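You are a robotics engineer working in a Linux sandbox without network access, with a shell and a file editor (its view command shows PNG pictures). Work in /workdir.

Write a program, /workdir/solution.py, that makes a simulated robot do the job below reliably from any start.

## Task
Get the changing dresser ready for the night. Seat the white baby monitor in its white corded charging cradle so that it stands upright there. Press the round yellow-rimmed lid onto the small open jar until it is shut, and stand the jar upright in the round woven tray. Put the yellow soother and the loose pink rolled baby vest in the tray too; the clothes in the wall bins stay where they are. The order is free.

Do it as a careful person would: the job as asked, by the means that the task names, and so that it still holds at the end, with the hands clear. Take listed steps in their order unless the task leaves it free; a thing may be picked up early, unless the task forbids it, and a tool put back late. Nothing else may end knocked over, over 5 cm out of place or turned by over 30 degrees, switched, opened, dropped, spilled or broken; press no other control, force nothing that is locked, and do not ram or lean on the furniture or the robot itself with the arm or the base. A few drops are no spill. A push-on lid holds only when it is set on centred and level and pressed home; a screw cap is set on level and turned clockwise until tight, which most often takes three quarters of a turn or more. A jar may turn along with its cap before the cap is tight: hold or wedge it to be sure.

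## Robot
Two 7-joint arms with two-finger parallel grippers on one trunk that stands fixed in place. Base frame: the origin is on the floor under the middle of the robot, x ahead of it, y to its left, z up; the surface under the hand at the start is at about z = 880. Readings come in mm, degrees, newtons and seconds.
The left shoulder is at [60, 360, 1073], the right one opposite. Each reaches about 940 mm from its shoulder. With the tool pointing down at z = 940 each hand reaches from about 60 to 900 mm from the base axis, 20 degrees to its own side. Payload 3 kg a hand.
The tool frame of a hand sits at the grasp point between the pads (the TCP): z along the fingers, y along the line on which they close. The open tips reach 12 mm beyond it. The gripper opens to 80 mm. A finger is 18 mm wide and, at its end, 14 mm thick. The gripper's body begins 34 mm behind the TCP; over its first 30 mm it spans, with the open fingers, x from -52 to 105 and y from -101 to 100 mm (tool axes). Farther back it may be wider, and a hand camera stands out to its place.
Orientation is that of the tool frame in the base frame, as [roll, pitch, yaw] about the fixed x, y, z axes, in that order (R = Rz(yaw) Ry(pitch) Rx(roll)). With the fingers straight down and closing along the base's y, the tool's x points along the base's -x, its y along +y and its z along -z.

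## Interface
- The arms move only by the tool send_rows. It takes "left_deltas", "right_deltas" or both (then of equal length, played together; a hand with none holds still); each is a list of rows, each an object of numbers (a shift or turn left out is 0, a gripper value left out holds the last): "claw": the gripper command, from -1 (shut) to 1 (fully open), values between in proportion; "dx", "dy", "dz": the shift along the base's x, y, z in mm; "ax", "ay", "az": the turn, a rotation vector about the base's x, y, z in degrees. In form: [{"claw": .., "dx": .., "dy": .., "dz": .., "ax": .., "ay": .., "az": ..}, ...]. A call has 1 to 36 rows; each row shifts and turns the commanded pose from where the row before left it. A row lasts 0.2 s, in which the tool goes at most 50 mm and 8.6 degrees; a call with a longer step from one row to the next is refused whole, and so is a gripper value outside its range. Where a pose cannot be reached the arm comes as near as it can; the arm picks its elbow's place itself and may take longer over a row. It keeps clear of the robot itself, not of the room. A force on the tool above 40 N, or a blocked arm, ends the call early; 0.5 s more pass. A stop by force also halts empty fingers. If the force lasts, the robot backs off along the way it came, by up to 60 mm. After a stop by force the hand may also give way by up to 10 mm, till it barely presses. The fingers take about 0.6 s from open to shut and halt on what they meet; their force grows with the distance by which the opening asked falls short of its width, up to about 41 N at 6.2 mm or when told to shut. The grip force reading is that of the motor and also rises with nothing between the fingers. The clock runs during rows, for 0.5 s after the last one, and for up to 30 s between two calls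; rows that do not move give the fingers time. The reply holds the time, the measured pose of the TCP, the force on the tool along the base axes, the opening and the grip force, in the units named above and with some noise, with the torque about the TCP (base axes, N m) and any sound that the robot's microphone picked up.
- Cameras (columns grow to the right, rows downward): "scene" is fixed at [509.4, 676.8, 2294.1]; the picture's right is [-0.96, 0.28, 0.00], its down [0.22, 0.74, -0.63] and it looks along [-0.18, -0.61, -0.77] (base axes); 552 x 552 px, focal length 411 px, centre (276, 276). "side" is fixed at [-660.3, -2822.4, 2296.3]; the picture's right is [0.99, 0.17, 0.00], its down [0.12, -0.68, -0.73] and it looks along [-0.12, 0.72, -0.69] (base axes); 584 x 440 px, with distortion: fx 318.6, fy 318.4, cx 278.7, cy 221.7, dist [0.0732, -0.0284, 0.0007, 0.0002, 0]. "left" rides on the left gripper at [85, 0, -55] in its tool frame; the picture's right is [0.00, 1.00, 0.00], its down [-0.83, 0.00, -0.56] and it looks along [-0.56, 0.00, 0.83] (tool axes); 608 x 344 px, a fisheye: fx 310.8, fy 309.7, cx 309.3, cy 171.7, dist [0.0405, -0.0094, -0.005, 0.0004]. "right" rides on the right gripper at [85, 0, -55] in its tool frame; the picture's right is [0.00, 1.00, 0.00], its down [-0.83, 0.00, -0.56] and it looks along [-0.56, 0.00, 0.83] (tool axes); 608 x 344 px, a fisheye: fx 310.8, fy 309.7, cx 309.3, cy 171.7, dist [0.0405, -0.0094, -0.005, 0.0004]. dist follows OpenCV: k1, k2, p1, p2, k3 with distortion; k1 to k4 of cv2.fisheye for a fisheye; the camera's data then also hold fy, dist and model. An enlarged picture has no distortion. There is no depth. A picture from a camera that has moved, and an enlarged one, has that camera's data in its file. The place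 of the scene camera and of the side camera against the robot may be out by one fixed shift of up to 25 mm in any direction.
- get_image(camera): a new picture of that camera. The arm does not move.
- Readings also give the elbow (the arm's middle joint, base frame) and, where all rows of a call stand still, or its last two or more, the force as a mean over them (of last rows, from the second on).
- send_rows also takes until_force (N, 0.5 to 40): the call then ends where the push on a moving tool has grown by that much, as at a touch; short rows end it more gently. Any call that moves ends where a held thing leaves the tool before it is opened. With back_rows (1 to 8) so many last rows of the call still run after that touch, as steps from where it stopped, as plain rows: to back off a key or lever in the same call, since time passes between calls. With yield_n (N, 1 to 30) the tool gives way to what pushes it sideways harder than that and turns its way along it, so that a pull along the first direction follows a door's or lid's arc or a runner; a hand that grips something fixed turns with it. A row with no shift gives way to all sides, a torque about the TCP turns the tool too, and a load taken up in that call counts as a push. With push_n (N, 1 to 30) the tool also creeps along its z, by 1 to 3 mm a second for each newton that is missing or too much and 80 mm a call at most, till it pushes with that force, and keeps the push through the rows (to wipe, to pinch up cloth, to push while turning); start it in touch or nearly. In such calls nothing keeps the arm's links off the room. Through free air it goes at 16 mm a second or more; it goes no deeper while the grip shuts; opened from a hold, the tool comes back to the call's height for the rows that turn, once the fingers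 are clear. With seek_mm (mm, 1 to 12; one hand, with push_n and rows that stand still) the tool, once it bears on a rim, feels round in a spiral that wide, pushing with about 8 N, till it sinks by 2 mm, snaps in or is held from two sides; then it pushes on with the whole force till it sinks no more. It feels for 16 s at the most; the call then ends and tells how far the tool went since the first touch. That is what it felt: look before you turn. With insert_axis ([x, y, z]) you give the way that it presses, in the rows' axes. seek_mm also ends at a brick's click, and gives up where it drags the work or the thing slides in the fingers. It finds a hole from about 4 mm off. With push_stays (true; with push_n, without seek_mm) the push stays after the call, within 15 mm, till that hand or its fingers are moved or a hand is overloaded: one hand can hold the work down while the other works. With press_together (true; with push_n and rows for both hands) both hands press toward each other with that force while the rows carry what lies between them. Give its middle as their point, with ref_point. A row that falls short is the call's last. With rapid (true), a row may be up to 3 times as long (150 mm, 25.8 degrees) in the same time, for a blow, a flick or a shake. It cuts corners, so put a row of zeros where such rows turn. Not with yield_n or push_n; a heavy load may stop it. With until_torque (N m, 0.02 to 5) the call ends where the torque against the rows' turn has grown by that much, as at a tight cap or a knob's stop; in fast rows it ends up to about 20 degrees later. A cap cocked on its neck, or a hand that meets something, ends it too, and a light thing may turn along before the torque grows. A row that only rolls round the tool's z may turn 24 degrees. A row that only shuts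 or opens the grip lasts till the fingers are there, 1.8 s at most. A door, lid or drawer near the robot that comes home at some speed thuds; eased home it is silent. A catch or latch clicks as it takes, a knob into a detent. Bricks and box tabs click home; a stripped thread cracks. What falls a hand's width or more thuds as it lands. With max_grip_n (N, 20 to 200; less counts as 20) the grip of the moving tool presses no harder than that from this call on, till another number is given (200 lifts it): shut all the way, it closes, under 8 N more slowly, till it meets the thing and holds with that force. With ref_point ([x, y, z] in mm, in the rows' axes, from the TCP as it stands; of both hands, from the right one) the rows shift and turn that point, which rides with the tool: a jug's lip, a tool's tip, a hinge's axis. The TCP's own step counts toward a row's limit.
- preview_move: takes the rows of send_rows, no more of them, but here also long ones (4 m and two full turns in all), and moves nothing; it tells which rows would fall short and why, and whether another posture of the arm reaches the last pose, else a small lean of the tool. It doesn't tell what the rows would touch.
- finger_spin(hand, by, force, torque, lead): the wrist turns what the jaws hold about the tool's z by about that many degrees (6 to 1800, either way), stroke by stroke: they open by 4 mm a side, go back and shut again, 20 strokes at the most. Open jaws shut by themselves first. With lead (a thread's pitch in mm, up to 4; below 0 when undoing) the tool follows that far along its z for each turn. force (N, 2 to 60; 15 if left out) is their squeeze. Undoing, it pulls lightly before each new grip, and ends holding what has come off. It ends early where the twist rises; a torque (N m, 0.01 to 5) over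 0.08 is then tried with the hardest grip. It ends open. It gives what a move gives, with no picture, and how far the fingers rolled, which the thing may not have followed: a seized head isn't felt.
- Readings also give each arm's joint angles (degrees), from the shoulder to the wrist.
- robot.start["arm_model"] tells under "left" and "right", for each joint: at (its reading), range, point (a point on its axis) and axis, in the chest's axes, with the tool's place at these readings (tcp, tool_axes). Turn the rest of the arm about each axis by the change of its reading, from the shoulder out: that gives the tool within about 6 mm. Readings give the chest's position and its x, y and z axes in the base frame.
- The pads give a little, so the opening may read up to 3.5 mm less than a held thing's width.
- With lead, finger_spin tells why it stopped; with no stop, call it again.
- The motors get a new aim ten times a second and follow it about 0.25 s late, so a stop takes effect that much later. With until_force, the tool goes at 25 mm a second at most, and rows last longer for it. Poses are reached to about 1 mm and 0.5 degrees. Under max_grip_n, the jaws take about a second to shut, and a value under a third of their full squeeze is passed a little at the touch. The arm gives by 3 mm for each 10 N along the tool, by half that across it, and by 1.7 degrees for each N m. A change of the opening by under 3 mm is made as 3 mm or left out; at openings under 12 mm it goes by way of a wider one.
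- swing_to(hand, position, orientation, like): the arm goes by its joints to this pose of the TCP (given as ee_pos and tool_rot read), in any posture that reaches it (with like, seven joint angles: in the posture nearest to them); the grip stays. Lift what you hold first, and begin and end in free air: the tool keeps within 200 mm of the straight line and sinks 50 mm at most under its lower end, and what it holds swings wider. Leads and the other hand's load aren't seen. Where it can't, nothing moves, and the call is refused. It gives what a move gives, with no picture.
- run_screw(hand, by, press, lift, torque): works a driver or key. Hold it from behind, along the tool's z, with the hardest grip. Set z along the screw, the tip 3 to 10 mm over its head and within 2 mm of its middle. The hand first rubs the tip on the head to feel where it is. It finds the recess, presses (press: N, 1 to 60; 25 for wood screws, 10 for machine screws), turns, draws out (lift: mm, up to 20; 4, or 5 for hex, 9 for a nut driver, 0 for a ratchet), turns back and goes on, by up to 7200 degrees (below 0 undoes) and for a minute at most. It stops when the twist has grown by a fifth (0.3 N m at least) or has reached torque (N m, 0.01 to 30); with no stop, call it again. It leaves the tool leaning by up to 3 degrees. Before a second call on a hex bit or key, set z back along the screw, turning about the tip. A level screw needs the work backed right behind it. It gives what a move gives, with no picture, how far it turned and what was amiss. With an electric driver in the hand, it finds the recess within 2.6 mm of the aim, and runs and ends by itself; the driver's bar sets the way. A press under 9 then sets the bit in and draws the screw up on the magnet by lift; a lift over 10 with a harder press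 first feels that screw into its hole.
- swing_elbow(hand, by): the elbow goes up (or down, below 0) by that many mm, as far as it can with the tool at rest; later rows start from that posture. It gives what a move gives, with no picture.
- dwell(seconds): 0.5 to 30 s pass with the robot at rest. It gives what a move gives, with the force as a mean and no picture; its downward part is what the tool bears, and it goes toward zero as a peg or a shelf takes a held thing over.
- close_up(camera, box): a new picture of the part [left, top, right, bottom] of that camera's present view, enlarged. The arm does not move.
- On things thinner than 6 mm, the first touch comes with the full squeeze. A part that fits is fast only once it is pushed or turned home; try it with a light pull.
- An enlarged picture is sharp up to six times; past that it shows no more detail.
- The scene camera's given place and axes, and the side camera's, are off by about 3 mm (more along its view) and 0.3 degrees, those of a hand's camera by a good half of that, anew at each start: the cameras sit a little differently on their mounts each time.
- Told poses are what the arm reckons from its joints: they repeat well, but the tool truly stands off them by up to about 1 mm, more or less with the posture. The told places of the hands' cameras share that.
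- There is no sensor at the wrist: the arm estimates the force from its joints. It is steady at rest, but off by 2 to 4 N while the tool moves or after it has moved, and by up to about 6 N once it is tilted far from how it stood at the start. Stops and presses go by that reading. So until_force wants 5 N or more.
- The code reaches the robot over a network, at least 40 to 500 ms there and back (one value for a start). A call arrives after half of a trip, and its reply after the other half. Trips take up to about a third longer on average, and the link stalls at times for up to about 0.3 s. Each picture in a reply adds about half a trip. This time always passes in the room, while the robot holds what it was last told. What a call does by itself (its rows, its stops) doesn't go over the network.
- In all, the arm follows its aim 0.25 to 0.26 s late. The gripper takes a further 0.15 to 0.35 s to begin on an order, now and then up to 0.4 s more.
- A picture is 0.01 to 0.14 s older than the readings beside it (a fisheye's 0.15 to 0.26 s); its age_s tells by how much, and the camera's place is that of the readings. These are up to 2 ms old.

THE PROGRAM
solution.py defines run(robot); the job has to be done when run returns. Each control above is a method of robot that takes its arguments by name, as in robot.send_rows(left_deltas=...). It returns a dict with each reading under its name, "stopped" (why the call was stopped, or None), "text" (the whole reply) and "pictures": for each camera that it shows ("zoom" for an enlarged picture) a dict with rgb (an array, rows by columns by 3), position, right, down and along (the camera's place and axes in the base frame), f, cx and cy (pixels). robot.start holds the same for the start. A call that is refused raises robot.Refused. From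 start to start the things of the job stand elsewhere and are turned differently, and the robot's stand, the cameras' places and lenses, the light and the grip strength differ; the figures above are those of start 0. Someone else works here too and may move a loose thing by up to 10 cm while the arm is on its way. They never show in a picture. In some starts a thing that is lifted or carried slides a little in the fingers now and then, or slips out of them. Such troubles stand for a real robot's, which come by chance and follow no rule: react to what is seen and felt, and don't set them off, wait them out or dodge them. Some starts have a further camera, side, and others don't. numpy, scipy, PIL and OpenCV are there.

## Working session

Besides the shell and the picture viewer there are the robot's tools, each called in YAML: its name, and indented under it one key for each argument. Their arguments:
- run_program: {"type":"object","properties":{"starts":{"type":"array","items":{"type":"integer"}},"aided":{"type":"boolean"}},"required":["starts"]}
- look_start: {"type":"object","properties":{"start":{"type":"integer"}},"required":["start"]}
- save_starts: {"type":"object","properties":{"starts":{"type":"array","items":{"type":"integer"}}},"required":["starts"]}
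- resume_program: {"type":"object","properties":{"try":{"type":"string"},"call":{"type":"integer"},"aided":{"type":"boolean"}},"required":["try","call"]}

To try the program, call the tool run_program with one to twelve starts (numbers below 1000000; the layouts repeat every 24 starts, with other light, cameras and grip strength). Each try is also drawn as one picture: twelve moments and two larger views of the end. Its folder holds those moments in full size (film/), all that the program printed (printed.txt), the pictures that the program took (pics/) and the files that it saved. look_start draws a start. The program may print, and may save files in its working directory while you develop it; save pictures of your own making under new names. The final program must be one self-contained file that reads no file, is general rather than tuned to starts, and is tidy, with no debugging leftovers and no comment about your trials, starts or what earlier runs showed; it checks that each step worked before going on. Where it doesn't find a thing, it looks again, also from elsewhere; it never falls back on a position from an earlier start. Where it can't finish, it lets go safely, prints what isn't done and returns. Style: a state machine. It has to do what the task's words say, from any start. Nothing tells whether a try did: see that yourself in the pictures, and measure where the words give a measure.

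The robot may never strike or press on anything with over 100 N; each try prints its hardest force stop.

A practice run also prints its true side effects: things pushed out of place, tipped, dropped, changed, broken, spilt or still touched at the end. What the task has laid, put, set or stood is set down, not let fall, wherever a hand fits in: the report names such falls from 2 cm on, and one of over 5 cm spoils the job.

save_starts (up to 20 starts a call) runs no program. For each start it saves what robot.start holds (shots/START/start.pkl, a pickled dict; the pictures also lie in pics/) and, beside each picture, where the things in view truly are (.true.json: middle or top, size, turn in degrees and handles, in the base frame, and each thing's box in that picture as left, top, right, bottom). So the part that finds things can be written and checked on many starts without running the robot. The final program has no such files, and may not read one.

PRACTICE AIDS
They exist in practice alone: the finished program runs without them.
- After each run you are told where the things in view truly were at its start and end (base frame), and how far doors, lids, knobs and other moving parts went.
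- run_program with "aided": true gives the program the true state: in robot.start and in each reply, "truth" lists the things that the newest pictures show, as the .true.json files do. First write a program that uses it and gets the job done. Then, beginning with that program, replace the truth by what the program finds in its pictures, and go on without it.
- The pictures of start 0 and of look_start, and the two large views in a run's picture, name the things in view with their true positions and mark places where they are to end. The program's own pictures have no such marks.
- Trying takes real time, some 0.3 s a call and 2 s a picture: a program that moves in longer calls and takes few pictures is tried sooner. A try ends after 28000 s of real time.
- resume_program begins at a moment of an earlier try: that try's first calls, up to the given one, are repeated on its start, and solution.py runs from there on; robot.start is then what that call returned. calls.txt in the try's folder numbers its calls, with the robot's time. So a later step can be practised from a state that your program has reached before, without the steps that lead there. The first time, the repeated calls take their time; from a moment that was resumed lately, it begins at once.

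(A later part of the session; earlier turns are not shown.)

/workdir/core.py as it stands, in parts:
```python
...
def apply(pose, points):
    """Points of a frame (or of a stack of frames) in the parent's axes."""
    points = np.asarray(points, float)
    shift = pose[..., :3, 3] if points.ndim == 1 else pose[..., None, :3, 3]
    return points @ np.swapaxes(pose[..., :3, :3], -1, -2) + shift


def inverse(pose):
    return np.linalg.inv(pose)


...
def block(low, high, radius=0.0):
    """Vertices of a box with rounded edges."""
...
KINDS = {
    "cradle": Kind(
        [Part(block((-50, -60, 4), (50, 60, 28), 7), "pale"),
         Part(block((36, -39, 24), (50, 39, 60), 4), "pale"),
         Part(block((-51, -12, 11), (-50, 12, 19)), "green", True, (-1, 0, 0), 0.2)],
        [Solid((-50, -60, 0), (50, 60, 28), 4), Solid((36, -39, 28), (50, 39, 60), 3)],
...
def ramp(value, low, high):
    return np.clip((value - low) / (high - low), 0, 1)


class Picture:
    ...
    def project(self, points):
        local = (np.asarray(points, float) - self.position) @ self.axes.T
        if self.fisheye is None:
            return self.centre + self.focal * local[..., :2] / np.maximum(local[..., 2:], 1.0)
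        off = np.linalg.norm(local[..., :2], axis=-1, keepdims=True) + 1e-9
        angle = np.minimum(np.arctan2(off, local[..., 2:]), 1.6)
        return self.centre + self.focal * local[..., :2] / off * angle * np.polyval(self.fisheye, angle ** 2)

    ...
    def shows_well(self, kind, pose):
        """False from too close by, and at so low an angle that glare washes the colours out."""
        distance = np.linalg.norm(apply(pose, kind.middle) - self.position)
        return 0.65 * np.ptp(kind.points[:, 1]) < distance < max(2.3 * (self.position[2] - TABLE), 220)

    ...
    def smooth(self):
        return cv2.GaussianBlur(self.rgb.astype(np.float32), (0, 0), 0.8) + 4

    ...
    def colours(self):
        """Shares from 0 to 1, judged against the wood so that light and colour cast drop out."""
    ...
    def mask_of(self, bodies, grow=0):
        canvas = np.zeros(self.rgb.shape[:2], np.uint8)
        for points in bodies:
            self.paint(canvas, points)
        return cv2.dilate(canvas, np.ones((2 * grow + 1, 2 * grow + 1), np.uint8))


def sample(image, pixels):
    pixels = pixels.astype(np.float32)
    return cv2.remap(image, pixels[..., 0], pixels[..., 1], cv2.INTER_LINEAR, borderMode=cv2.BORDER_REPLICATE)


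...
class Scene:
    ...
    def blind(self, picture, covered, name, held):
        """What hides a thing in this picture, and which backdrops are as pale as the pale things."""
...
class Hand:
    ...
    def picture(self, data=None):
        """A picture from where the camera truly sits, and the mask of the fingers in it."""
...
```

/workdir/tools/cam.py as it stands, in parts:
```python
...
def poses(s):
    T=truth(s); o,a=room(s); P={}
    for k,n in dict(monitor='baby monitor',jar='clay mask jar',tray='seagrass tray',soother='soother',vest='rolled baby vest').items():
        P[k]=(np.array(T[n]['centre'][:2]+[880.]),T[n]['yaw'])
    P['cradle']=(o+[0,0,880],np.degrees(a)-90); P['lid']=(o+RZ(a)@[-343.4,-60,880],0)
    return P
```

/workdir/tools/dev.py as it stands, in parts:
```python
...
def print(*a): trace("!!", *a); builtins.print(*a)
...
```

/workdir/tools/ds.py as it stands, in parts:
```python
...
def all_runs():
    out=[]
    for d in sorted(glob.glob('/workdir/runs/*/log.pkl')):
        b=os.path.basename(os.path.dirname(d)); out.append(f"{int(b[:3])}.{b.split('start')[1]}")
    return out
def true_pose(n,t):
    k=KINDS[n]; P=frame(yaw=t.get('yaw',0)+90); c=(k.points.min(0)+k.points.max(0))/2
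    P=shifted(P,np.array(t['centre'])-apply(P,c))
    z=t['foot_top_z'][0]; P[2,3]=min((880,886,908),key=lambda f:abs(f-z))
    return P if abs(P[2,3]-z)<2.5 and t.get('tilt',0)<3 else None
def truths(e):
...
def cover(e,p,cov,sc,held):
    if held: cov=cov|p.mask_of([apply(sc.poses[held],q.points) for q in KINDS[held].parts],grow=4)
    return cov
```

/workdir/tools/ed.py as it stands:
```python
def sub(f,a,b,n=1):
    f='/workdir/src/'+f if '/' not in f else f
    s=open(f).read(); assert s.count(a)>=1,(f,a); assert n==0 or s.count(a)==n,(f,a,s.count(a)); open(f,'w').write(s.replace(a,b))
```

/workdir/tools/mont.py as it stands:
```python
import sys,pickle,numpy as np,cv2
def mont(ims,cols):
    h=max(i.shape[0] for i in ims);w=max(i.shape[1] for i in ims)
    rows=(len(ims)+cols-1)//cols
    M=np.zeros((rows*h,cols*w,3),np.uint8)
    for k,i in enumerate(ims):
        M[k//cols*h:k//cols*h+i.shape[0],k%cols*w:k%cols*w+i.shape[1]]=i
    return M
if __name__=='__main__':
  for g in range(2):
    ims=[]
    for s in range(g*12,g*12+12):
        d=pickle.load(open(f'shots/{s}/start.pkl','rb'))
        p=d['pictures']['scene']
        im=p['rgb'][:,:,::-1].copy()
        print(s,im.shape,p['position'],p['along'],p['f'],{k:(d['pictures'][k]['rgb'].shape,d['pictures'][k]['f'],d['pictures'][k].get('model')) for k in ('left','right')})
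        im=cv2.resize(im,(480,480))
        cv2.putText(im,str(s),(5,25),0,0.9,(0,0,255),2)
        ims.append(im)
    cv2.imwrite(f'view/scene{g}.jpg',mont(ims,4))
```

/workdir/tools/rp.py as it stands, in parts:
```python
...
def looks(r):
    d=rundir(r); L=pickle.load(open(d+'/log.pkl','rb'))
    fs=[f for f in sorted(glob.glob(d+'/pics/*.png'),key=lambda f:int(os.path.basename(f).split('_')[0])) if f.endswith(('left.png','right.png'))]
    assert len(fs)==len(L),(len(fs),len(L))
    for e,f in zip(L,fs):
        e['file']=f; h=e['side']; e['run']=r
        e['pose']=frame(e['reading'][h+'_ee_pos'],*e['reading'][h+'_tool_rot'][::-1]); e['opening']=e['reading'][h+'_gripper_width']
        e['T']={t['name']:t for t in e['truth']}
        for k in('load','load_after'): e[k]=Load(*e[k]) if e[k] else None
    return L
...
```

```bash
cd /workdir && head -70 runs/020_start222/trace.txt | cut -c1-330
```

```text
  #0 look l | cradle s0.82v0.5 @[685 112 896]y-8 | tray LOST | monito s0.70v0.8 @[595 33 936]y-5 e[-4.9 2.2] | jar s0.84v1.0 @[377 186 904]y-0 e[-4.0 4.4] | lid s0.81v0.6 @[340 80 885]y-0 | soothe s0.72v0.9 LOST | vest LOST
  #0 look r | cradle s0.87v0.4 | tray s0.92v1.0 @[478 -430 904]y-0 e[-1.3 1.0] | monito s0.85v0.4 e[-3.2 -0.9] | jar s0.90v0.5 e[-4.0 4.4] | lid s0.82v1.0 | soothe s0.86v1.0 @[549 -49 882]y134 e[-2.8 -1.3] | vest s0.94v1.0 @[453 -156 902]y13 e[-3.8 -0.6]
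SURVEY
  #2 t4 send_rows r n8 uf- [249.7 -470.3 1230.0 -0.1 -0.0] w80.1 g0.0 F[0 -0 -0] J[-1 -64 -14 142 -13 101 -10] 
  #4 t8 send_rows l n12 uf- [313.6 108.8 1219.8 -5.0 -8.1] w80.1 g0.0 F[-2 -1 -1] J[-18 -46 39 125 29 102 9] 
  #5 look l | cradle s0.92v0.9 | tray s0.80v1.0 e[-1.3 1.0] | monito s0.82v0.9 e[-0.0 -1.2] | jar s0.92v1.0 e[-0.6 0.7] | lid s0.89v1.0 e[-0.4 -0.1] | soothe s0.84v1.0 e[-1.6 -0.3] | vest s0.91v1.0 e[-3.8 -0.6]
  #6 t11 swing_elb l n0 uf- [313.7 109.1 1220.7 -5.0 -8.1] w80.1 g0.1 F[-1 -2 -0] J[26 -33 12 126 11 93 30] 
CHOOSE
  MOVE monitor left cost 4.6 w66 [600 30 977 -10 45] -> [690 109 1005 -5 45]  cpu0.1
APPROACH
  #8 t14 send_rows l n10 uf- [551.0 38.8 1026.0 -9.7 45.2] w80.1 g0.0 F[-2 0 0] J[-9 2 40 133 -82 15 96] 
  #9 look l | cradle s0.91v0.6 e[1.8 0.0] | monito s0.78v0.5 e[-0.5 -0.1] | soothe s0.89v0.3 e[-1.6 -0.3]
  #10 t17 send_rows l n10 uf8 [576.3 40.1 1002.2 -21.6 44.9] w80.1 g0.1 F[-1 -1 1] J[-11 11 37 127 -97 7 95] 
  #11 look l | cradle s0.86v0.7 e[2.6 0.5] | monito s0.78v0.5 e[1.4 -0.5] | soothe s0.93v0.8 e[-0.3 -0.6]
  #12 t21 send_rows l n10 uf8 [601.4 29.4 977.3 -21.0 44.8] w80.1 g0.0 F[-2 -0 1] J[-9 19 36 121 -102 11 98] 
  #13 look l | cradle s0.84v0.6 e[2.9 -0.0] | monito s0.48v0.4 e[1.3 -0.4] | soothe s0.94v0.8 e[-0.4 -0.7]
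GRASP
  #14 t23 send_rows l n1 uf- [601.4 29.5 977.3 -21.0 44.8] w70.2 g37.4 F[-2 -0 1] J[-9 19 36 121 -102 11 98] 
  #15 t24 send_rows l n2 uf- [601.4 29.5 977.3 -21.0 44.8] w70.2 g37.0 F[-2 -0 1] J[-9 19 36 121 -102 11 98] 
  #16 t26 send_rows l n4 uf- [601.3 29.8 992.5 -21.0 45.2] w67.3 g36.6 F[-0 0 -1] J[-9 17 36 122 -98 10 94] 
  #17 look l | cradle s0.89v0.7 e[2.3 0.1] | *monito s0.80v0.2 e[6.8 -5.6 25.0] in[58.7 -2.5 65.0] | soothe s0.91v0.4 e[-0.4 -0.7]
CARRY
  #19 t30 send_rows l n3 uf- [601.6 29.9 1009.9 -20.9 45.2] w67.3 g36.8 F[-0 -1 -1] J[-10 14 36 123 -92 9 89] 
  #20 look l | cradle s0.82v0.8 e[1.9 0.2] | *monito s0.79v0.2 e[7.1 -5.8 25.9] in[58.4 -2.8 64.6]
  #21 t32 send_rows l n4 uf- [629.8 57.2 1009.0 -19.2 45.3] w67.1 g36.2 F[-3 0 -2] J[-11 16 34 121 -91 9 86] 
  #22 look l | cradle s0.76v0.6 e[-0.0 -0.0] | *monito s0.80v0.2 e[7.8 -6.2 24.0]T3 in[60.1 -2.9 64.4]
  #24 t35 send_rows l n5 uf- [662.4 85.0 1010.1 -15.0 45.9] w66.8 g35.3 F[-1 -1 -1] J[-15 19 35 118 -91 10 86] 
  #25 look l | cradle s0.62v0.4 e[-24.0 -2.0] | *monito s0.74v0.1 e[10.8 -7.2 23.1]T7 in[60.1 -2.9 64.4]
  #26 t37 send_rows l n5 uf- [693.8 112.7 1010.8 -11.0 46.4] w66.8 g33.8 F[-4 -1 -0] J[-15 21 33 114 -90 12 85] 
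  #27 look l | *monito s0.34v0.0 e[14.7 -7.2 22.9]T11 in[60.1 -2.9 64.4]
SET_DOWN
  #28 t40 send_rows l n20 uf6 [693.6 111.7 994.0 -11.1 46.5] w66.6 g33.3 F[-2 -0 1] J[-14 23 32 114 -95 12 90] stopped in row 9 (left hand): TOUCH
RELEASE
  #29 t42 send_rows l n2 uf- [694.5 111.9 993.9 -11.1 46.9] w79.6 g0.0 F[-2 -1 1] J[-14 23 32 113 -96 12 91] 
  #30 t44 send_rows l n7 uf- [644.8 121.6 1041.3 -11.1 46.9] w79.6 g0.2 F[-1 -2 -0] J[-17 9 34 124 -85 8 85] 
  #31 look l | cradle s0.56v0.2 e[-44.0 -4.0] | monito s0.07v0.6 LOST
SURVEY
  #33 t49 send_rows l n11 uf- [328.0 81.8 1221.0 -0.7 -8.1] w79.6 g0.0 F[-0 -0 -0] J[10 -31 25 122 17 93 30] 
  #34 look l | cradle s0.21v0.7 LOST | tray s0.81v0.9 e[-1.3 1.0] | monito s0.64v0.9 @[720 85 925]y179 tilt90 e[69.3 -35.2] | jar s0.92v1.0 e[-0.6 0.1] | lid s0.89v1.0 e[-0.2 -0.4] | soothe s0.85v1.0 e[-0.4 -0.7] | vest s0.90v1.0 e[-3.8 -0.6]
  #35 t52 swing_elb l n0 uf- [328.1 81.9 1221.1 -0.6 -8.1] w79.6 g0.0 F[-0 -1 1] J[19 -29 18 123 14 92 34] 
  #37 t56 send_rows l n11 uf- [249.7 469.6 1229.5 -0.0 -0.2] w79.6 g0.1 F[-1 -1 -0] J[10 -67 -19 141 -18 104 -2] 
  #39 t58 send_rows r n6 uf- [324.6 -317.2 1219.8 -0.8 -8.0] w80.1 g0.0 F[-0 2 -1] J[4 -47 3 136 3 99 7] 
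  #40 look r | cradle s0.29v0.6 LOST | tray s0.93v1.0 e[-2.1 0.3] | jar s0.92v0.8 e[-0.6 0.1] | lid s0.80v1.0 | soothe s0.85v1.0 e[-0.4 -0.7] | vest s0.92v1.0 e[-4.5 -0.7]
  #42 t61 send_rows r n6 uf- [455.2 -269.4 1169.9 -0.5 -11.8] w80.1 g0.1 F[-0 1 -0] J[4 -20 6 124 4 88 10] 
  #43 look r | cradle s0.32v0.5 LOST | tray s0.83v1.0 e[-1.6 0.2] | monito s0.52v0.5 tilt90 e[69.3 -35.2] | jar s0.89v0.4 e[-0.6 0.1] | lid s0.83v1.0 | soothe s0.84v1.0 e[-0.4 -0.7] | vest s0.91v1.0 e[-2.8 -0.5]
  #45 t65 send_rows r n8 uf- [402.9 -448.4 1160.6 -40.8 -10.3] w80.1 g0.0 F[-0 1 -1] J[-11 -31 -5 134 2 86 26] 
  #46 look r | cradle s0.18v0.7 LOST | tray s0.96v1.0 e[-2.5 1.4] | soothe s0.90v1.0 e[-0.4 -0.7] | vest s0.89v0.4 e[-2.8 -0.5]
  #48 t70 send_rows r n16 uf- [407.2 -148.6 1160.9 59.2 -10.2] w80.1 g0.1 F[-0 0 -1] J[21 -22 11 126 -1 84 -28] 
  #49 look r | cradle s0.52v0.6 @[742 109 896]y-3 | tray s0.93v0.3 e[-2.5 1.4] | monito s0.41v0.7 LOST | lid s0.85v1.0 e[-0.3 -2.9] | soothe s0.84v1.0 e[-0.4 -0.7] | vest s0.92v1.0 e[-1.5 -1.5]
  #51 t76 send_rows r n11 uf- [249.1 -470.4 1229.9 0.1 0.2] w80.1 g0.1 F[0 0 -2] J[-6 -63 -12 142 -11 100 -13] 
  #53 t79 send_rows l n11 uf- [370.0 91.4 1180.3 -0.5 11.9] w79.6 g0.0 F[-1 -1 0] J[19 -36 21 137 5 67 35] 
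  #54 look l | cradle s0.36v0.8 | tray s0.74v0.6 e[-2.5 1.4] | monito s0.45v0.2 LOST | jar s0.93v1.0 e[0.0 0.6] | soothe s0.86v1.0 e[-0.4 -0.7] | vest s0.91v1.0 e[-1.5 -1.5]
  #56 t83 send_rows l n6 uf- [458.6 21.9 1169.8 -0.6 -11.8] w79.6 g0.0 F[-1 -1 0] J[16 -1 21 104 7 87 36] 
  #57 look l | cradle s0.89v0.4 LOST | tray s0.67v0.8 e[-2.5 1.4] | monito s0.84v1.0 @[666 120 936]y-9 e[0.3 -0.5] | jar s0.90v1.0 e[-1.3 1.0] | lid s0.92v0.8 e[0.1 0.0] | soothe s0.83v1.0 e[-1.3 -0.5] | vest s0.93v1.0 e[-2.9 1.6]
  #59 t89 send_rows l n12 uf- [409.3 150.3 1160.3 -70.9 -9.9] w79.6 g0.1 F[0 -0 1] J[19 -23 12 127 -1 83 -40] 
  #60 look l | cradle s0.86v0.3 LOST | monito s0.72v0.9 e[1.0 -0.9] | jar s0.83v1.0 e[-0.5 0.8] | lid s0.93v1.0 e[-0.0 0.4] | soothe s0.85v1.0 e[-1.3 -0.5] | vest s0.86v1.0 e[-2.9 1.6]
  #62 t94 send_rows l n15 uf- [297.6 -46.8 1119.9 19.4 0.2] w79.6 g0.1 F[-3 -1 0] J[13 -21 42 128 15 69 67] 
  #63 look l | cradle s0.92v0.3 LOST | tray s0.80v0.7 e[-2.5 1.4] | monito s0.86v0.6 e[1.0 -0.9] | jar s0.95v0.9 e[-0.5 0.8] | lid s0.91v1.0 e[-0.2 -0.6] | soothe s0.90v1.0 e[-1.3 -0.5] | vest s0.92v1.0 e[-4.2 0.6]
CHOOSE
  MOVE lid left cost 1.3 w71 [343 74 893 -75 -0] -> [381 183 936 -55 0]  cpu0.1
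APPROACH
  #65 t99 send_rows l n15 uf- [342.9 73.5 963.3 -75.1 -0.4] w79.6 g0.0 F[-1 -1 0] J[25 -16 21 153 8 43 -35] 
  #66 look l | cradle s0.00v0.0 LOST | jar s0.96v0.3 e[-0.5 0.8] | lid s0.93v1.0 e[0.0 0.3]
  #67 t102 send_rows l n10 uf8 [343.0 75.1 928.4 -75.1 0.2] w79.6 g0.0 F[-1 0 0] J[25 -11 21 155 7 36 -35] 
  #68 look l | cradle s0.00v0.0 LOST | jar s0.95v0.3 e[-0.5 0.8] | lid s0.93v1.0 e[0.0 0.3]
  #69 t106 send_rows l n10 uf8 [342.5 75.6 893.5 -75.1 0.1] w79.6 g0.0 F[-1 -2 -0] J[24 -6 22 156 5 29 -33] 
  #70 look l | cradle s0.00v0.0 LOST | lid s0.89v1.0 e[-0.2 0.4]
GRASP
  #71 t108 send_rows l n1 uf- [342.5 75.6 893.5 -74.8 0.1] w71.0 g36.8 F[-1 -2 -0] J[24 -6 22 156 5 29 -33] 
  #72 t109 send_rows l n2 uf- [342.5 75.6 893.5 -74.8 0.1] w71.0 g36.9 F[-1 -2 0] J[24 -6 22 156 5 29 -33] 
```

```bash
cd /workdir/tools && OMP_NUM_THREADS=1 python3 rp.py 20.222 5 9 11 13 17 22 25 34 57; grep -h "MOVE monitor" ../runs/0{08,09,10,14,20}_*/trace.txt | awk '{print $6, $11}' | sort | uniq -c; grep -l "MOVE monitor.*w66" ../runs/0{08,09,10,14,20}_*/trace.txt; sed -n 7,36p ../runs/020_start246/trace.txt | cut -c1-250
```

```text
      4 w34 -22]
      2 w34 22]
     61 w34 30]
      1 w34 35]
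     18 w66 45]
../runs/008_start10/trace.txt
../runs/008_start16/trace.txt
../runs/008_start17/trace.txt
../runs/009_start17/trace.txt
../runs/009_start23/trace.txt
../runs/009_start34/trace.txt
../runs/009_start41/trace.txt
../runs/010_start17/trace.txt
../runs/010_start34/trace.txt
../runs/010_start48/trace.txt
../runs/010_start49/trace.txt
../runs/014_start102/trace.txt
../runs/014_start78/trace.txt
../runs/020_start217/trace.txt
../runs/020_start222/trace.txt
../runs/020_start246/trace.txt
  #6 t10 swing_elb l n0 uf- [315.7 99.2 1220.5 -3.7 -8.0] w80.2 g0.1 F[-0 0 0] J[27 -31 12 125 10 92 33] 
CHOOSE
  MOVE monitor left cost 4.5 w66 [598 29 977 -8 45] -> [688 109 1005 -4 45]  cpu0.1
APPROACH
  #8 t13 send_rows l n10 uf- [549.0 36.2 1027.2 -7.8 45.0] w80.2 g0.1 F[0 0 -0] J[-6 2 38 133 -80 17 96] 
  #9 look l | cradle s0.87v0.6 e[-0.1 -0.7] | monito s0.84v0.5 e[-0.4 -0.7] | soothe s0.87v0.2 e[-1.8 -1.7]
  #10 t16 send_rows l n10 uf8 [575.9 34.3 1001.2 -9.3 44.9] w80.2 g0.1 F[-2 0 0] J[-6 10 36 128 -89 18 100] 
  #11 look l | monito s0.85v0.4 e[-0.1 -0.4] | soothe s0.92v0.4 e[-1.8 -1.7]
  #12 t19 send_rows l n9 uf8 [599.0 30.3 977.1 -11.3 45.2] w80.2 g0.2 F[0 -0 0] J[-5 16 35 123 -97 19 103] 
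  #13 look l | cradle s0.76v0.5 e[0.6 -0.7] | monito s0.96v0.3 e[0.1 -0.0] | soothe s0.92v0.6 e[-1.1 -0.8]
GRASP
  #14 t21 send_rows l n1 uf- [599.0 30.4 977.2 -11.3 45.2] w66.1 g36.3 F[0 0 0] J[-5 16 35 123 -97 19 103] 
  #15 t22 send_rows l n2 uf- [599.0 30.4 977.2 -11.3 45.2] w66.1 g36.7 F[0 0 1] J[-5 16 35 123 -97 19 103] 
  #16 t24 send_rows l n4 uf- [599.4 30.6 992.1 -11.3 45.2] w66.1 g37.3 F[-0 0 -1] J[-6 15 35 123 -93 18 99] 
  #17 look l | cradle s0.88v0.5 e[1.2 -0.5] | *monito s0.82v0.1 e[0.3 -0.6 -0.1] in[68.3 -0.0 69.2] | soothe s0.92v0.2 e[-1.1 -0.8]
CARRY
  #19 t27 send_rows l n4 uf- [599.4 30.3 1018.8 -11.3 45.2] w66.1 g36.3 F[-0 -0 -1] J[-6 11 36 124 -85 17 92] 
  #20 look l | cradle s0.86v0.6 e[0.6 -0.5] | *monito s0.89v0.2 e[0.2 0.5 -0.4] in[67.7 0.5 69.7]
  #21 t29 send_rows l n5 uf- [629.8 56.7 1020.1 -10.1 45.1] w66.1 g35.7 F[0 0 -2] J[-8 13 34 122 -84 16 89] 
  #22 look l | cradle s0.89v0.4 e[-1.4 -0.2] | *monito s0.95v0.1 e[0.6 -0.0 -0.1] in[67.7 0.5 69.7]
  #23 t31 send_rows l n4 uf- [660.0 82.4 1019.6 -8.2 45.0] w66.1 g36.1 F[0 0 -2] J[-10 16 32 119 -83 15 86] 
  #24 look l | *monito s0.92v0.1 e[0.7 0.6 0.4] in[67.7 0.5 69.7]
  #25 t32 send_rows l n4 uf- [691.4 107.6 1020.4 -6.7 45.4] w66.1 g36.3 F[-1 -0 -1] J[-11 19 30 115 -82 15 83] 
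  #26 look l | *monito s0.86v0.0 e[0.3 0.9 0.2] in[67.7 0.5 69.7]
  #28 t34 send_rows l n3 uf- [686.5 106.8 1020.3 -6.3 44.9] w66.1 g35.2 F[-1 -1 -2] J[-11 18 31 116 -81 15 83] 
  #29 look l | *monito s0.42v0.0 e[0.1 0.2 0.1] in[67.7 0.5 69.7]
SET_DOWN
  #30 t37 send_rows l n21 uf6 [687.0 107.5 1005.3 -6.2 45.1] w66.1 g36.4 F[-0 0 -1] J[-10 20 29 116 -86 15 87] stopped in row 9 (left hand): TOUCH
RELEASE
  #31 t38 send_rows l n2 uf- [687.1 107.5 1005.3 -6.2 45.1] w80.2 g0.1 F[0 -0 -0] J[-10 20 29 116 -85 15 87] 
```

View /workdir/view/a.jpg

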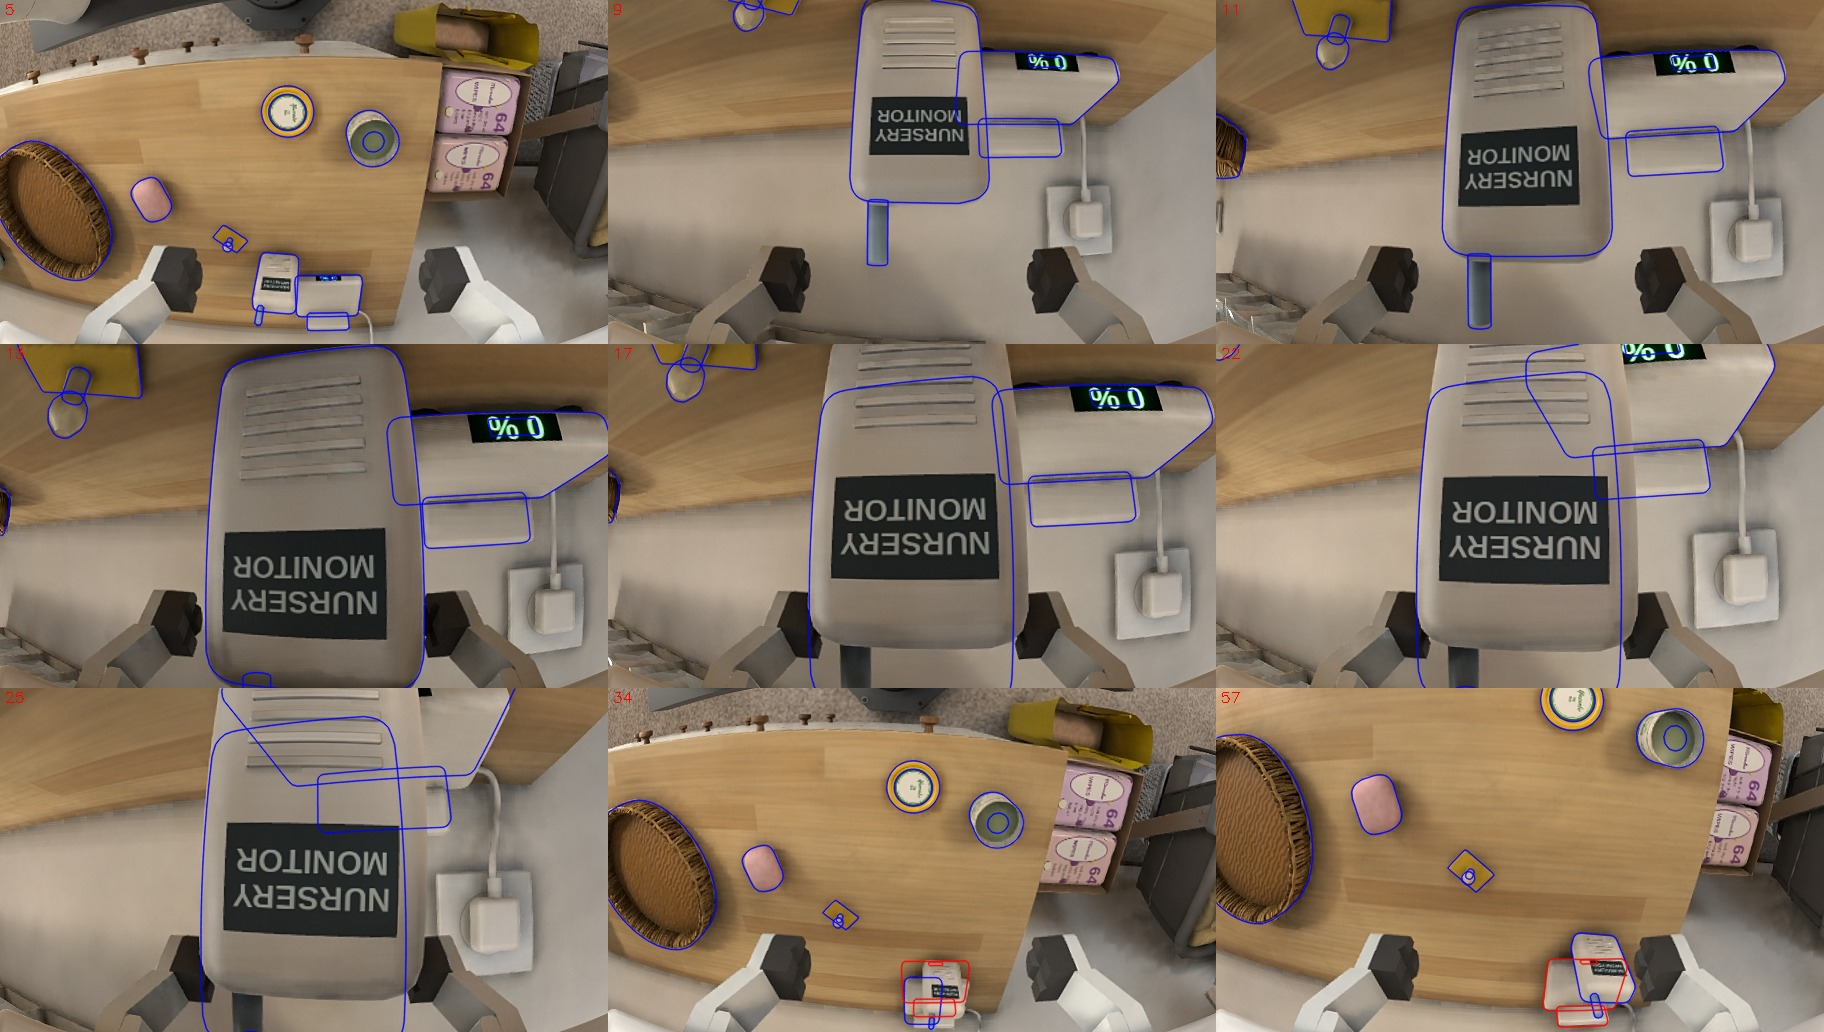

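```bash
cd /workdir/tools && cat > scr.py <<'E'
from ds import *
np.set_printoptions(precision=1,suppress=True,linewidth=200)
ims=[]
for r,ns in (('20.246',(9,11,13)),('20.222',(9,11,13)),('14.102',(9,11,13)),('14.78',None)):
    for e in looks(r):
        if (ns and e['n'] not in ns) or 'baby monitor' not in e['T']: continue
        P=true_pose('monitor',e['T']['baby monitor'])
        if P is None: continue
        p,cov=picture(e); c=apply(inverse(P),p.position)
        if not(-200<c[0]<-50 and abs(c[1])<40): continue
        y,z=np.meshgrid(np.arange(40,-40,-.25),np.arange(120,-4,-.25))
        pix=p.project(apply(P,np.dstack([0*y-17.3,y,z]).reshape(-1,3))).reshape(*y.shape,2)
        im=sample(p.rgb,pix); d=(sample(p.colours['dark'],pix)>.5).astype(np.uint8); d[:, :36]=0; d[:,-36:]=0; d[:50]=0
        cs=max(cv2.findContours(d,0,1)[0],key=cv2.contourArea); (cx,cy),(w,h),a=cv2.minAreaRect(cs)
        print(r,e['n'],c,'centre y,z',40-cx/4,120-cy/4,'size',w/4,h/4); ims.append(im[:,:,::-1].copy())
cv2.imwrite('/workdir/view/a.jpg',mont(ims[:6],6))
E
OMP_NUM_THREADS=1 python3 scr.py; cat ev.py
```

```text
20.246 9 [-151.6   -5.1  126. ] centre y,z -0.125 78.875 size 27.75 43.75
20.246 11 [-124.6    0.1  100.3] centre y,z 7.62939453125e-06 79.125 size 43.99999237060547 27.749996185302734
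20.246 13 [-100.8    3.    75.6] centre y,z 0.12499618530273438 79.5 size 27.999996185302734 44.24999237060547
20.222 9 [-149.3    1.1  125.5] centre y,z 0.12500762939453125 79.125 size 43.74999237060547 27.749996185302734
20.222 11 [-122.2   26.6  102.3] centre y,z -0.12499237060546875 79.5 size 43.74999237060547 27.999996185302734
20.222 13 [-95.9  19.   77.3] centre y,z -0.2500038146972656 79.5 size 27.999996185302734 43.99999237060547
14.102 9 [-147.8   28.9  124.1] centre y,z 0.0 78.75 size 27.5 43.5
14.102 11 [-123.2   13.1   98.8] centre y,z 0.12499618530273438 79.125 size 27.749996185302734 43.74999237060547
14.102 13 [-100.7    2.2   75.6] centre y,z 0.4999961853027344 79.125 size 27.749996185302734 43.99999237060547
14.78 8 [-151.8    5.   125.9] centre y,z 0.0 79.5 size 27.5 43.5
14.78 10 [-126.5    5.2  100.4] centre y,z -0.125 79.875 size 27.75 43.75
14.78 12 [-101.2    3.3   75.4] centre y,z 0.24999618530273438 80.25 size 27.999996185302734 43.99999237060547
14.78 29 [-148.9    2.9  126.6] centre y,z -0.21707916259765625 79.85887908935547 size 43.38174057006836 27.126140594482422
"""tracking benchmark: fits from near the true pose (positives) and from displaced poses (negatives)"""
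from ds import *
from collections import defaultdict
from multiprocessing import Pool
np.set_printoptions(precision=2,suppress=True,linewidth=200)
def one(r):
  rng=np.random.default_rng(1); out=[]
  for e in looks(r):
    sc,sure,held=truths(e)
    if 'cradle' not in sc.poses: continue
    p,cov0=picture(e); cov=cover(e,p,cov0,sc,held)
    for n in sorted(sure):
        k=KINDS[n]; P=sc.poses[n]; mid=apply(P,k.middle); b=sc.blind(p,cov,n,held)
        ex=judge(p,k,P,b)
        if ex.seen<0.2 or not p.shows_well(k,P): continue
        d=np.linalg.norm(mid-p.position); el=np.degrees(np.arcsin((p.position[2]-mid[2])/d))
        s=fit(p,k,shifted(turned(P,(0,0,rng.normal()*2),mid),np.r_[rng.normal(size=2)*2,0]),b)
        dd=apply(s.pose,k.middle)-mid; to=(mid-p.position)[:2]; to/=np.linalg.norm(to)
        out.append(dict(r=r,n=e['n'],name=n,pos=True,s=s[1:],d=d,el=el,err=np.array([dd[:2]@to,to[0]*dd[1]-to[1]*dd[0]]),yaw=wrapped(heading(s.pose)-heading(P))))
        if n=='cradle': continue
        for _ in range(2):
            a=rng.uniform(0,7); Q=shifted(P,rng.uniform(20,100)*np.array([np.cos(a),np.sin(a),0])); sc.poses[n]=Q
            if not sc.on_top(Q[:3,3],30): sc.poses[n]=P; continue
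            b=sc.blind(p,cov,n,held); sc.poses[n]=P
            if judge(p,k,Q,b).seen<0.2: continue
            s=fit(p,k,Q,b); off=np.linalg.norm(apply(s.pose,k.middle)-mid)
            if off>8+d/40: out.append(dict(r=r,n=e['n'],name=n,pos=False,s=s[1:],d=d,el=el,off=off))
  return out
if __name__=='__main__':
  R=sum(Pool(2).map(one,[a for a in sys.argv[1:] if a[0]!='-'] or all_runs()),[]); pickle.dump(R,open('/tmp/ev.pkl','wb'))
  for n in KINDS:
    P=[x for x in R if x['name']==n and x['pos']]; N=[x for x in R if x['name']==n and not x['pos']]
    if not P: continue
    near=[x for x in P if x['d']<250]; sc=lambda L:np.array([x['s'][3] for x in L] or [0])
    E=np.array([x['err'] for x in near if x['s'][2]>.5] or [[0,0]]); F=np.array([x['err'] for x in P if x['d']>=250 and x['s'][2]>.5] or [[0,0]])
    print(f"{n:8s} pos {len(P)} pct1/5/50 {np.percentile(sc(P),[1,5,50])} <SURE {(sc(P)<SURE).sum()} near{len(near)} min {sc(near).min():.2f} bias {E.mean(0)} sd {E.std(0)} far {F.mean(0)} {F.std(0)} | neg {len(N)} {np.percentile(sc(N),[95,99,100])} >SURE {(sc(N)>SURE).sum()}")
    if '-v' in sys.argv:
        print('   low',*[f"{x['r']}:{x['n']}({x['s'][3]:.2f} v{x['s'][2]:.1f} d{x['d']:.0f} e{x['el']:.0f})" for x in sorted(P,key=lambda x:x['s'][3])[:5]])
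        print('   neg',*[f"{x['r']}:{x['n']}({x['s'][3]:.2f} v{x['s'][2]:.1f} d{x['d']:.0f} o{x['off']:.0f})" for x in sorted(N,key=lambda x:-x['s'][3])[:4]])
```

View /workdir/view/a.jpg

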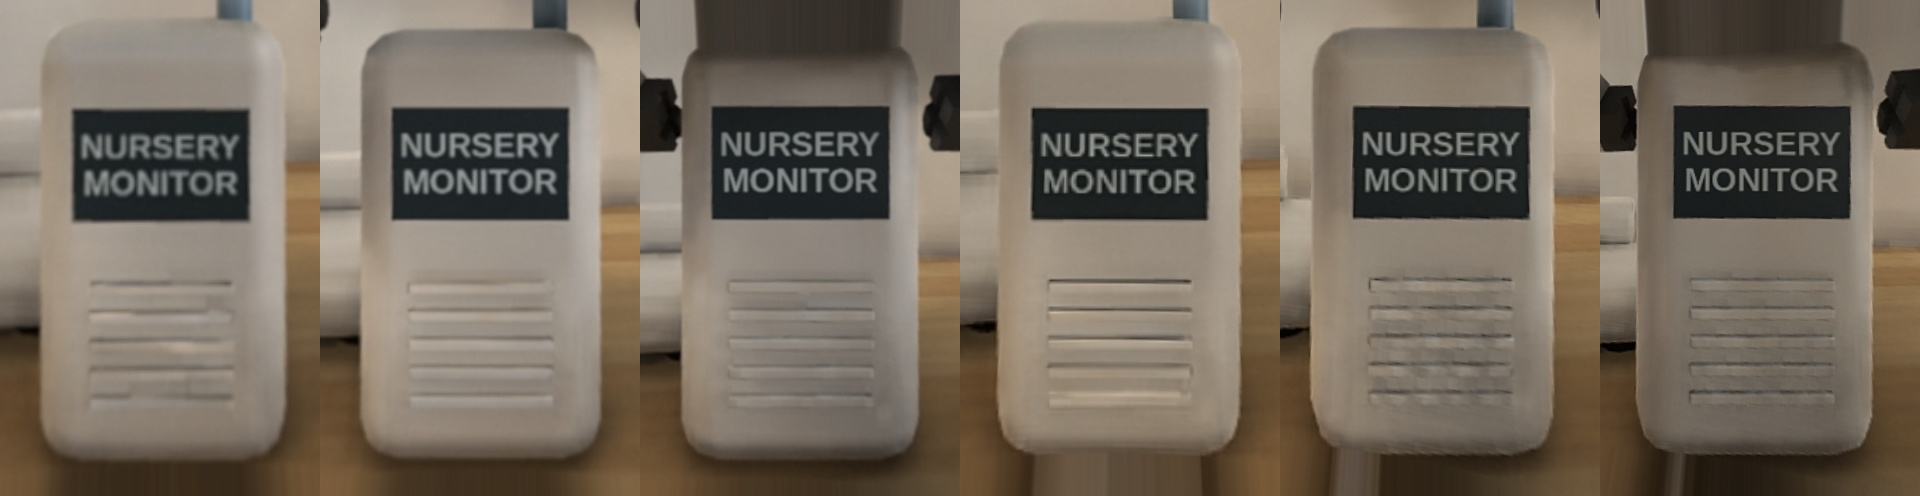

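```bash
cd /workdir/tools && sed -i "s#for d in sorted(glob.glob('/workdir/runs/\*/log.pkl')):#for d in sorted(glob.glob('/workdir/runs/*/log.pkl')):\n        if int(d.split('/')[3][:3])<14: continue#" ds.py && python3 - <<'E'
from ed import sub
sub('/workdir/tools/rp.py',"""        e['T']={t""","""        if d.endswith('014_start90') and h=='left': e['wood']=[(0.052,-0.29)]
        e['T']={t""")
E
cat > scr2.py <<'E'
from ds import *
from multiprocessing import Pool
np.set_printoptions(precision=2,suppress=True,linewidth=200)
def one(r):
  out=[]
  for e in looks(r):
    sc,sure,held=truths(e)
    if 'monitor' not in sure or 'cradle' not in sc.poses: continue
    P=sc.poses['monitor']; p,cov=picture(e); cov=cover(e,p,cov,sc,held); b=sc.blind(p,cov,'monitor',held)
    if not p.shows_well(KINDS['monitor'],P): continue
    c=apply(inverse(P),p.position)-(0,0,80); sg=np.sign(c[0]); c[0]-=17*sg; f=abs(c[0])/np.linalg.norm(c)
    if f<.15 or np.sign(c[0])!=sg: continue
    m=(p.mask_of([apply(P,block((17*sg-.1,-22,65.5),(17*sg+.1,22,93.5)))])>0)&(b.covered==0)
    if m.sum()<30: continue
    red,blue=np.moveaxis(p.hues-p.wood,-1,0); rel=p.smooth[...,0]/np.median(p.smooth[::4,::4,0])
    C=[p.colours['dark'],p.colours['dark']*ramp(-red,.18,.28),ramp(rel,.8,.55)*ramp(-red,.17,.26),ramp(-red,.2,.28),p.colours['green']]
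    out.append([float(r.split('.')[1]),e['n'],sg,f,np.linalg.norm(c),np.median(rel[m]),np.median(red[m])]+[x[m].mean() for x in C])
  return out
if __name__=='__main__':
  R=np.array(sum(Pool(2).map(one,all_runs()),[]))
  for name,m in(('front',(R[:,2]<0)&(R[:,3]>.35)),('front grazing',(R[:,2]<0)&(R[:,3]<=.35)),('back',R[:,2]>0)):
    print(name,m.sum()); print(np.percentile(R[m,3:],[0,5,50,95,100],axis=0))
E
OMP_NUM_THREADS=1 timeout 500 python3 scr2.py
```

```text
front 297
[[  0.36  81.24   0.24  -0.33   0.09   0.     0.01   0.     0.  ]
 [  0.38 141.02   0.31  -0.3    0.32   0.19   0.4    0.3    0.02]
 [  0.7  523.56   0.55  -0.27   0.53   0.43   0.62   0.63   0.11]
 [  0.95 679.17   0.66  -0.2    0.76   0.7    0.78   0.82   0.3 ]
 [  1.   681.83   0.98  -0.13   0.93   0.75   0.87   0.92   0.38]]
front grazing 28
[[  0.17 226.34   0.48  -0.27   0.04   0.01   0.03   0.     0.  ]
 [  0.19 264.17   0.54  -0.25   0.18   0.03   0.09   0.07   0.  ]
 [  0.25 384.56   0.62  -0.22   0.29   0.2    0.43   0.35   0.01]
 [  0.35 476.05   0.71  -0.15   0.47   0.29   0.54   0.55   0.06]
 [  0.35 493.45   0.85  -0.14   0.63   0.43   0.55   0.68   0.15]]
back 23
[[  0.27  84.08   0.95  -0.17   0.     0.     0.     0.     0.  ]
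 [  0.39 114.1    0.96  -0.17   0.     0.     0.     0.     0.  ]
 [  0.62 234.61   1.19  -0.15   0.     0.     0.     0.     0.  ]
 [  0.98 514.21   1.39  -0.07   0.     0.     0.     0.     0.  ]
 [  1.   514.41   1.46  -0.07   0.     0.     0.     0.     0.  ]]
```

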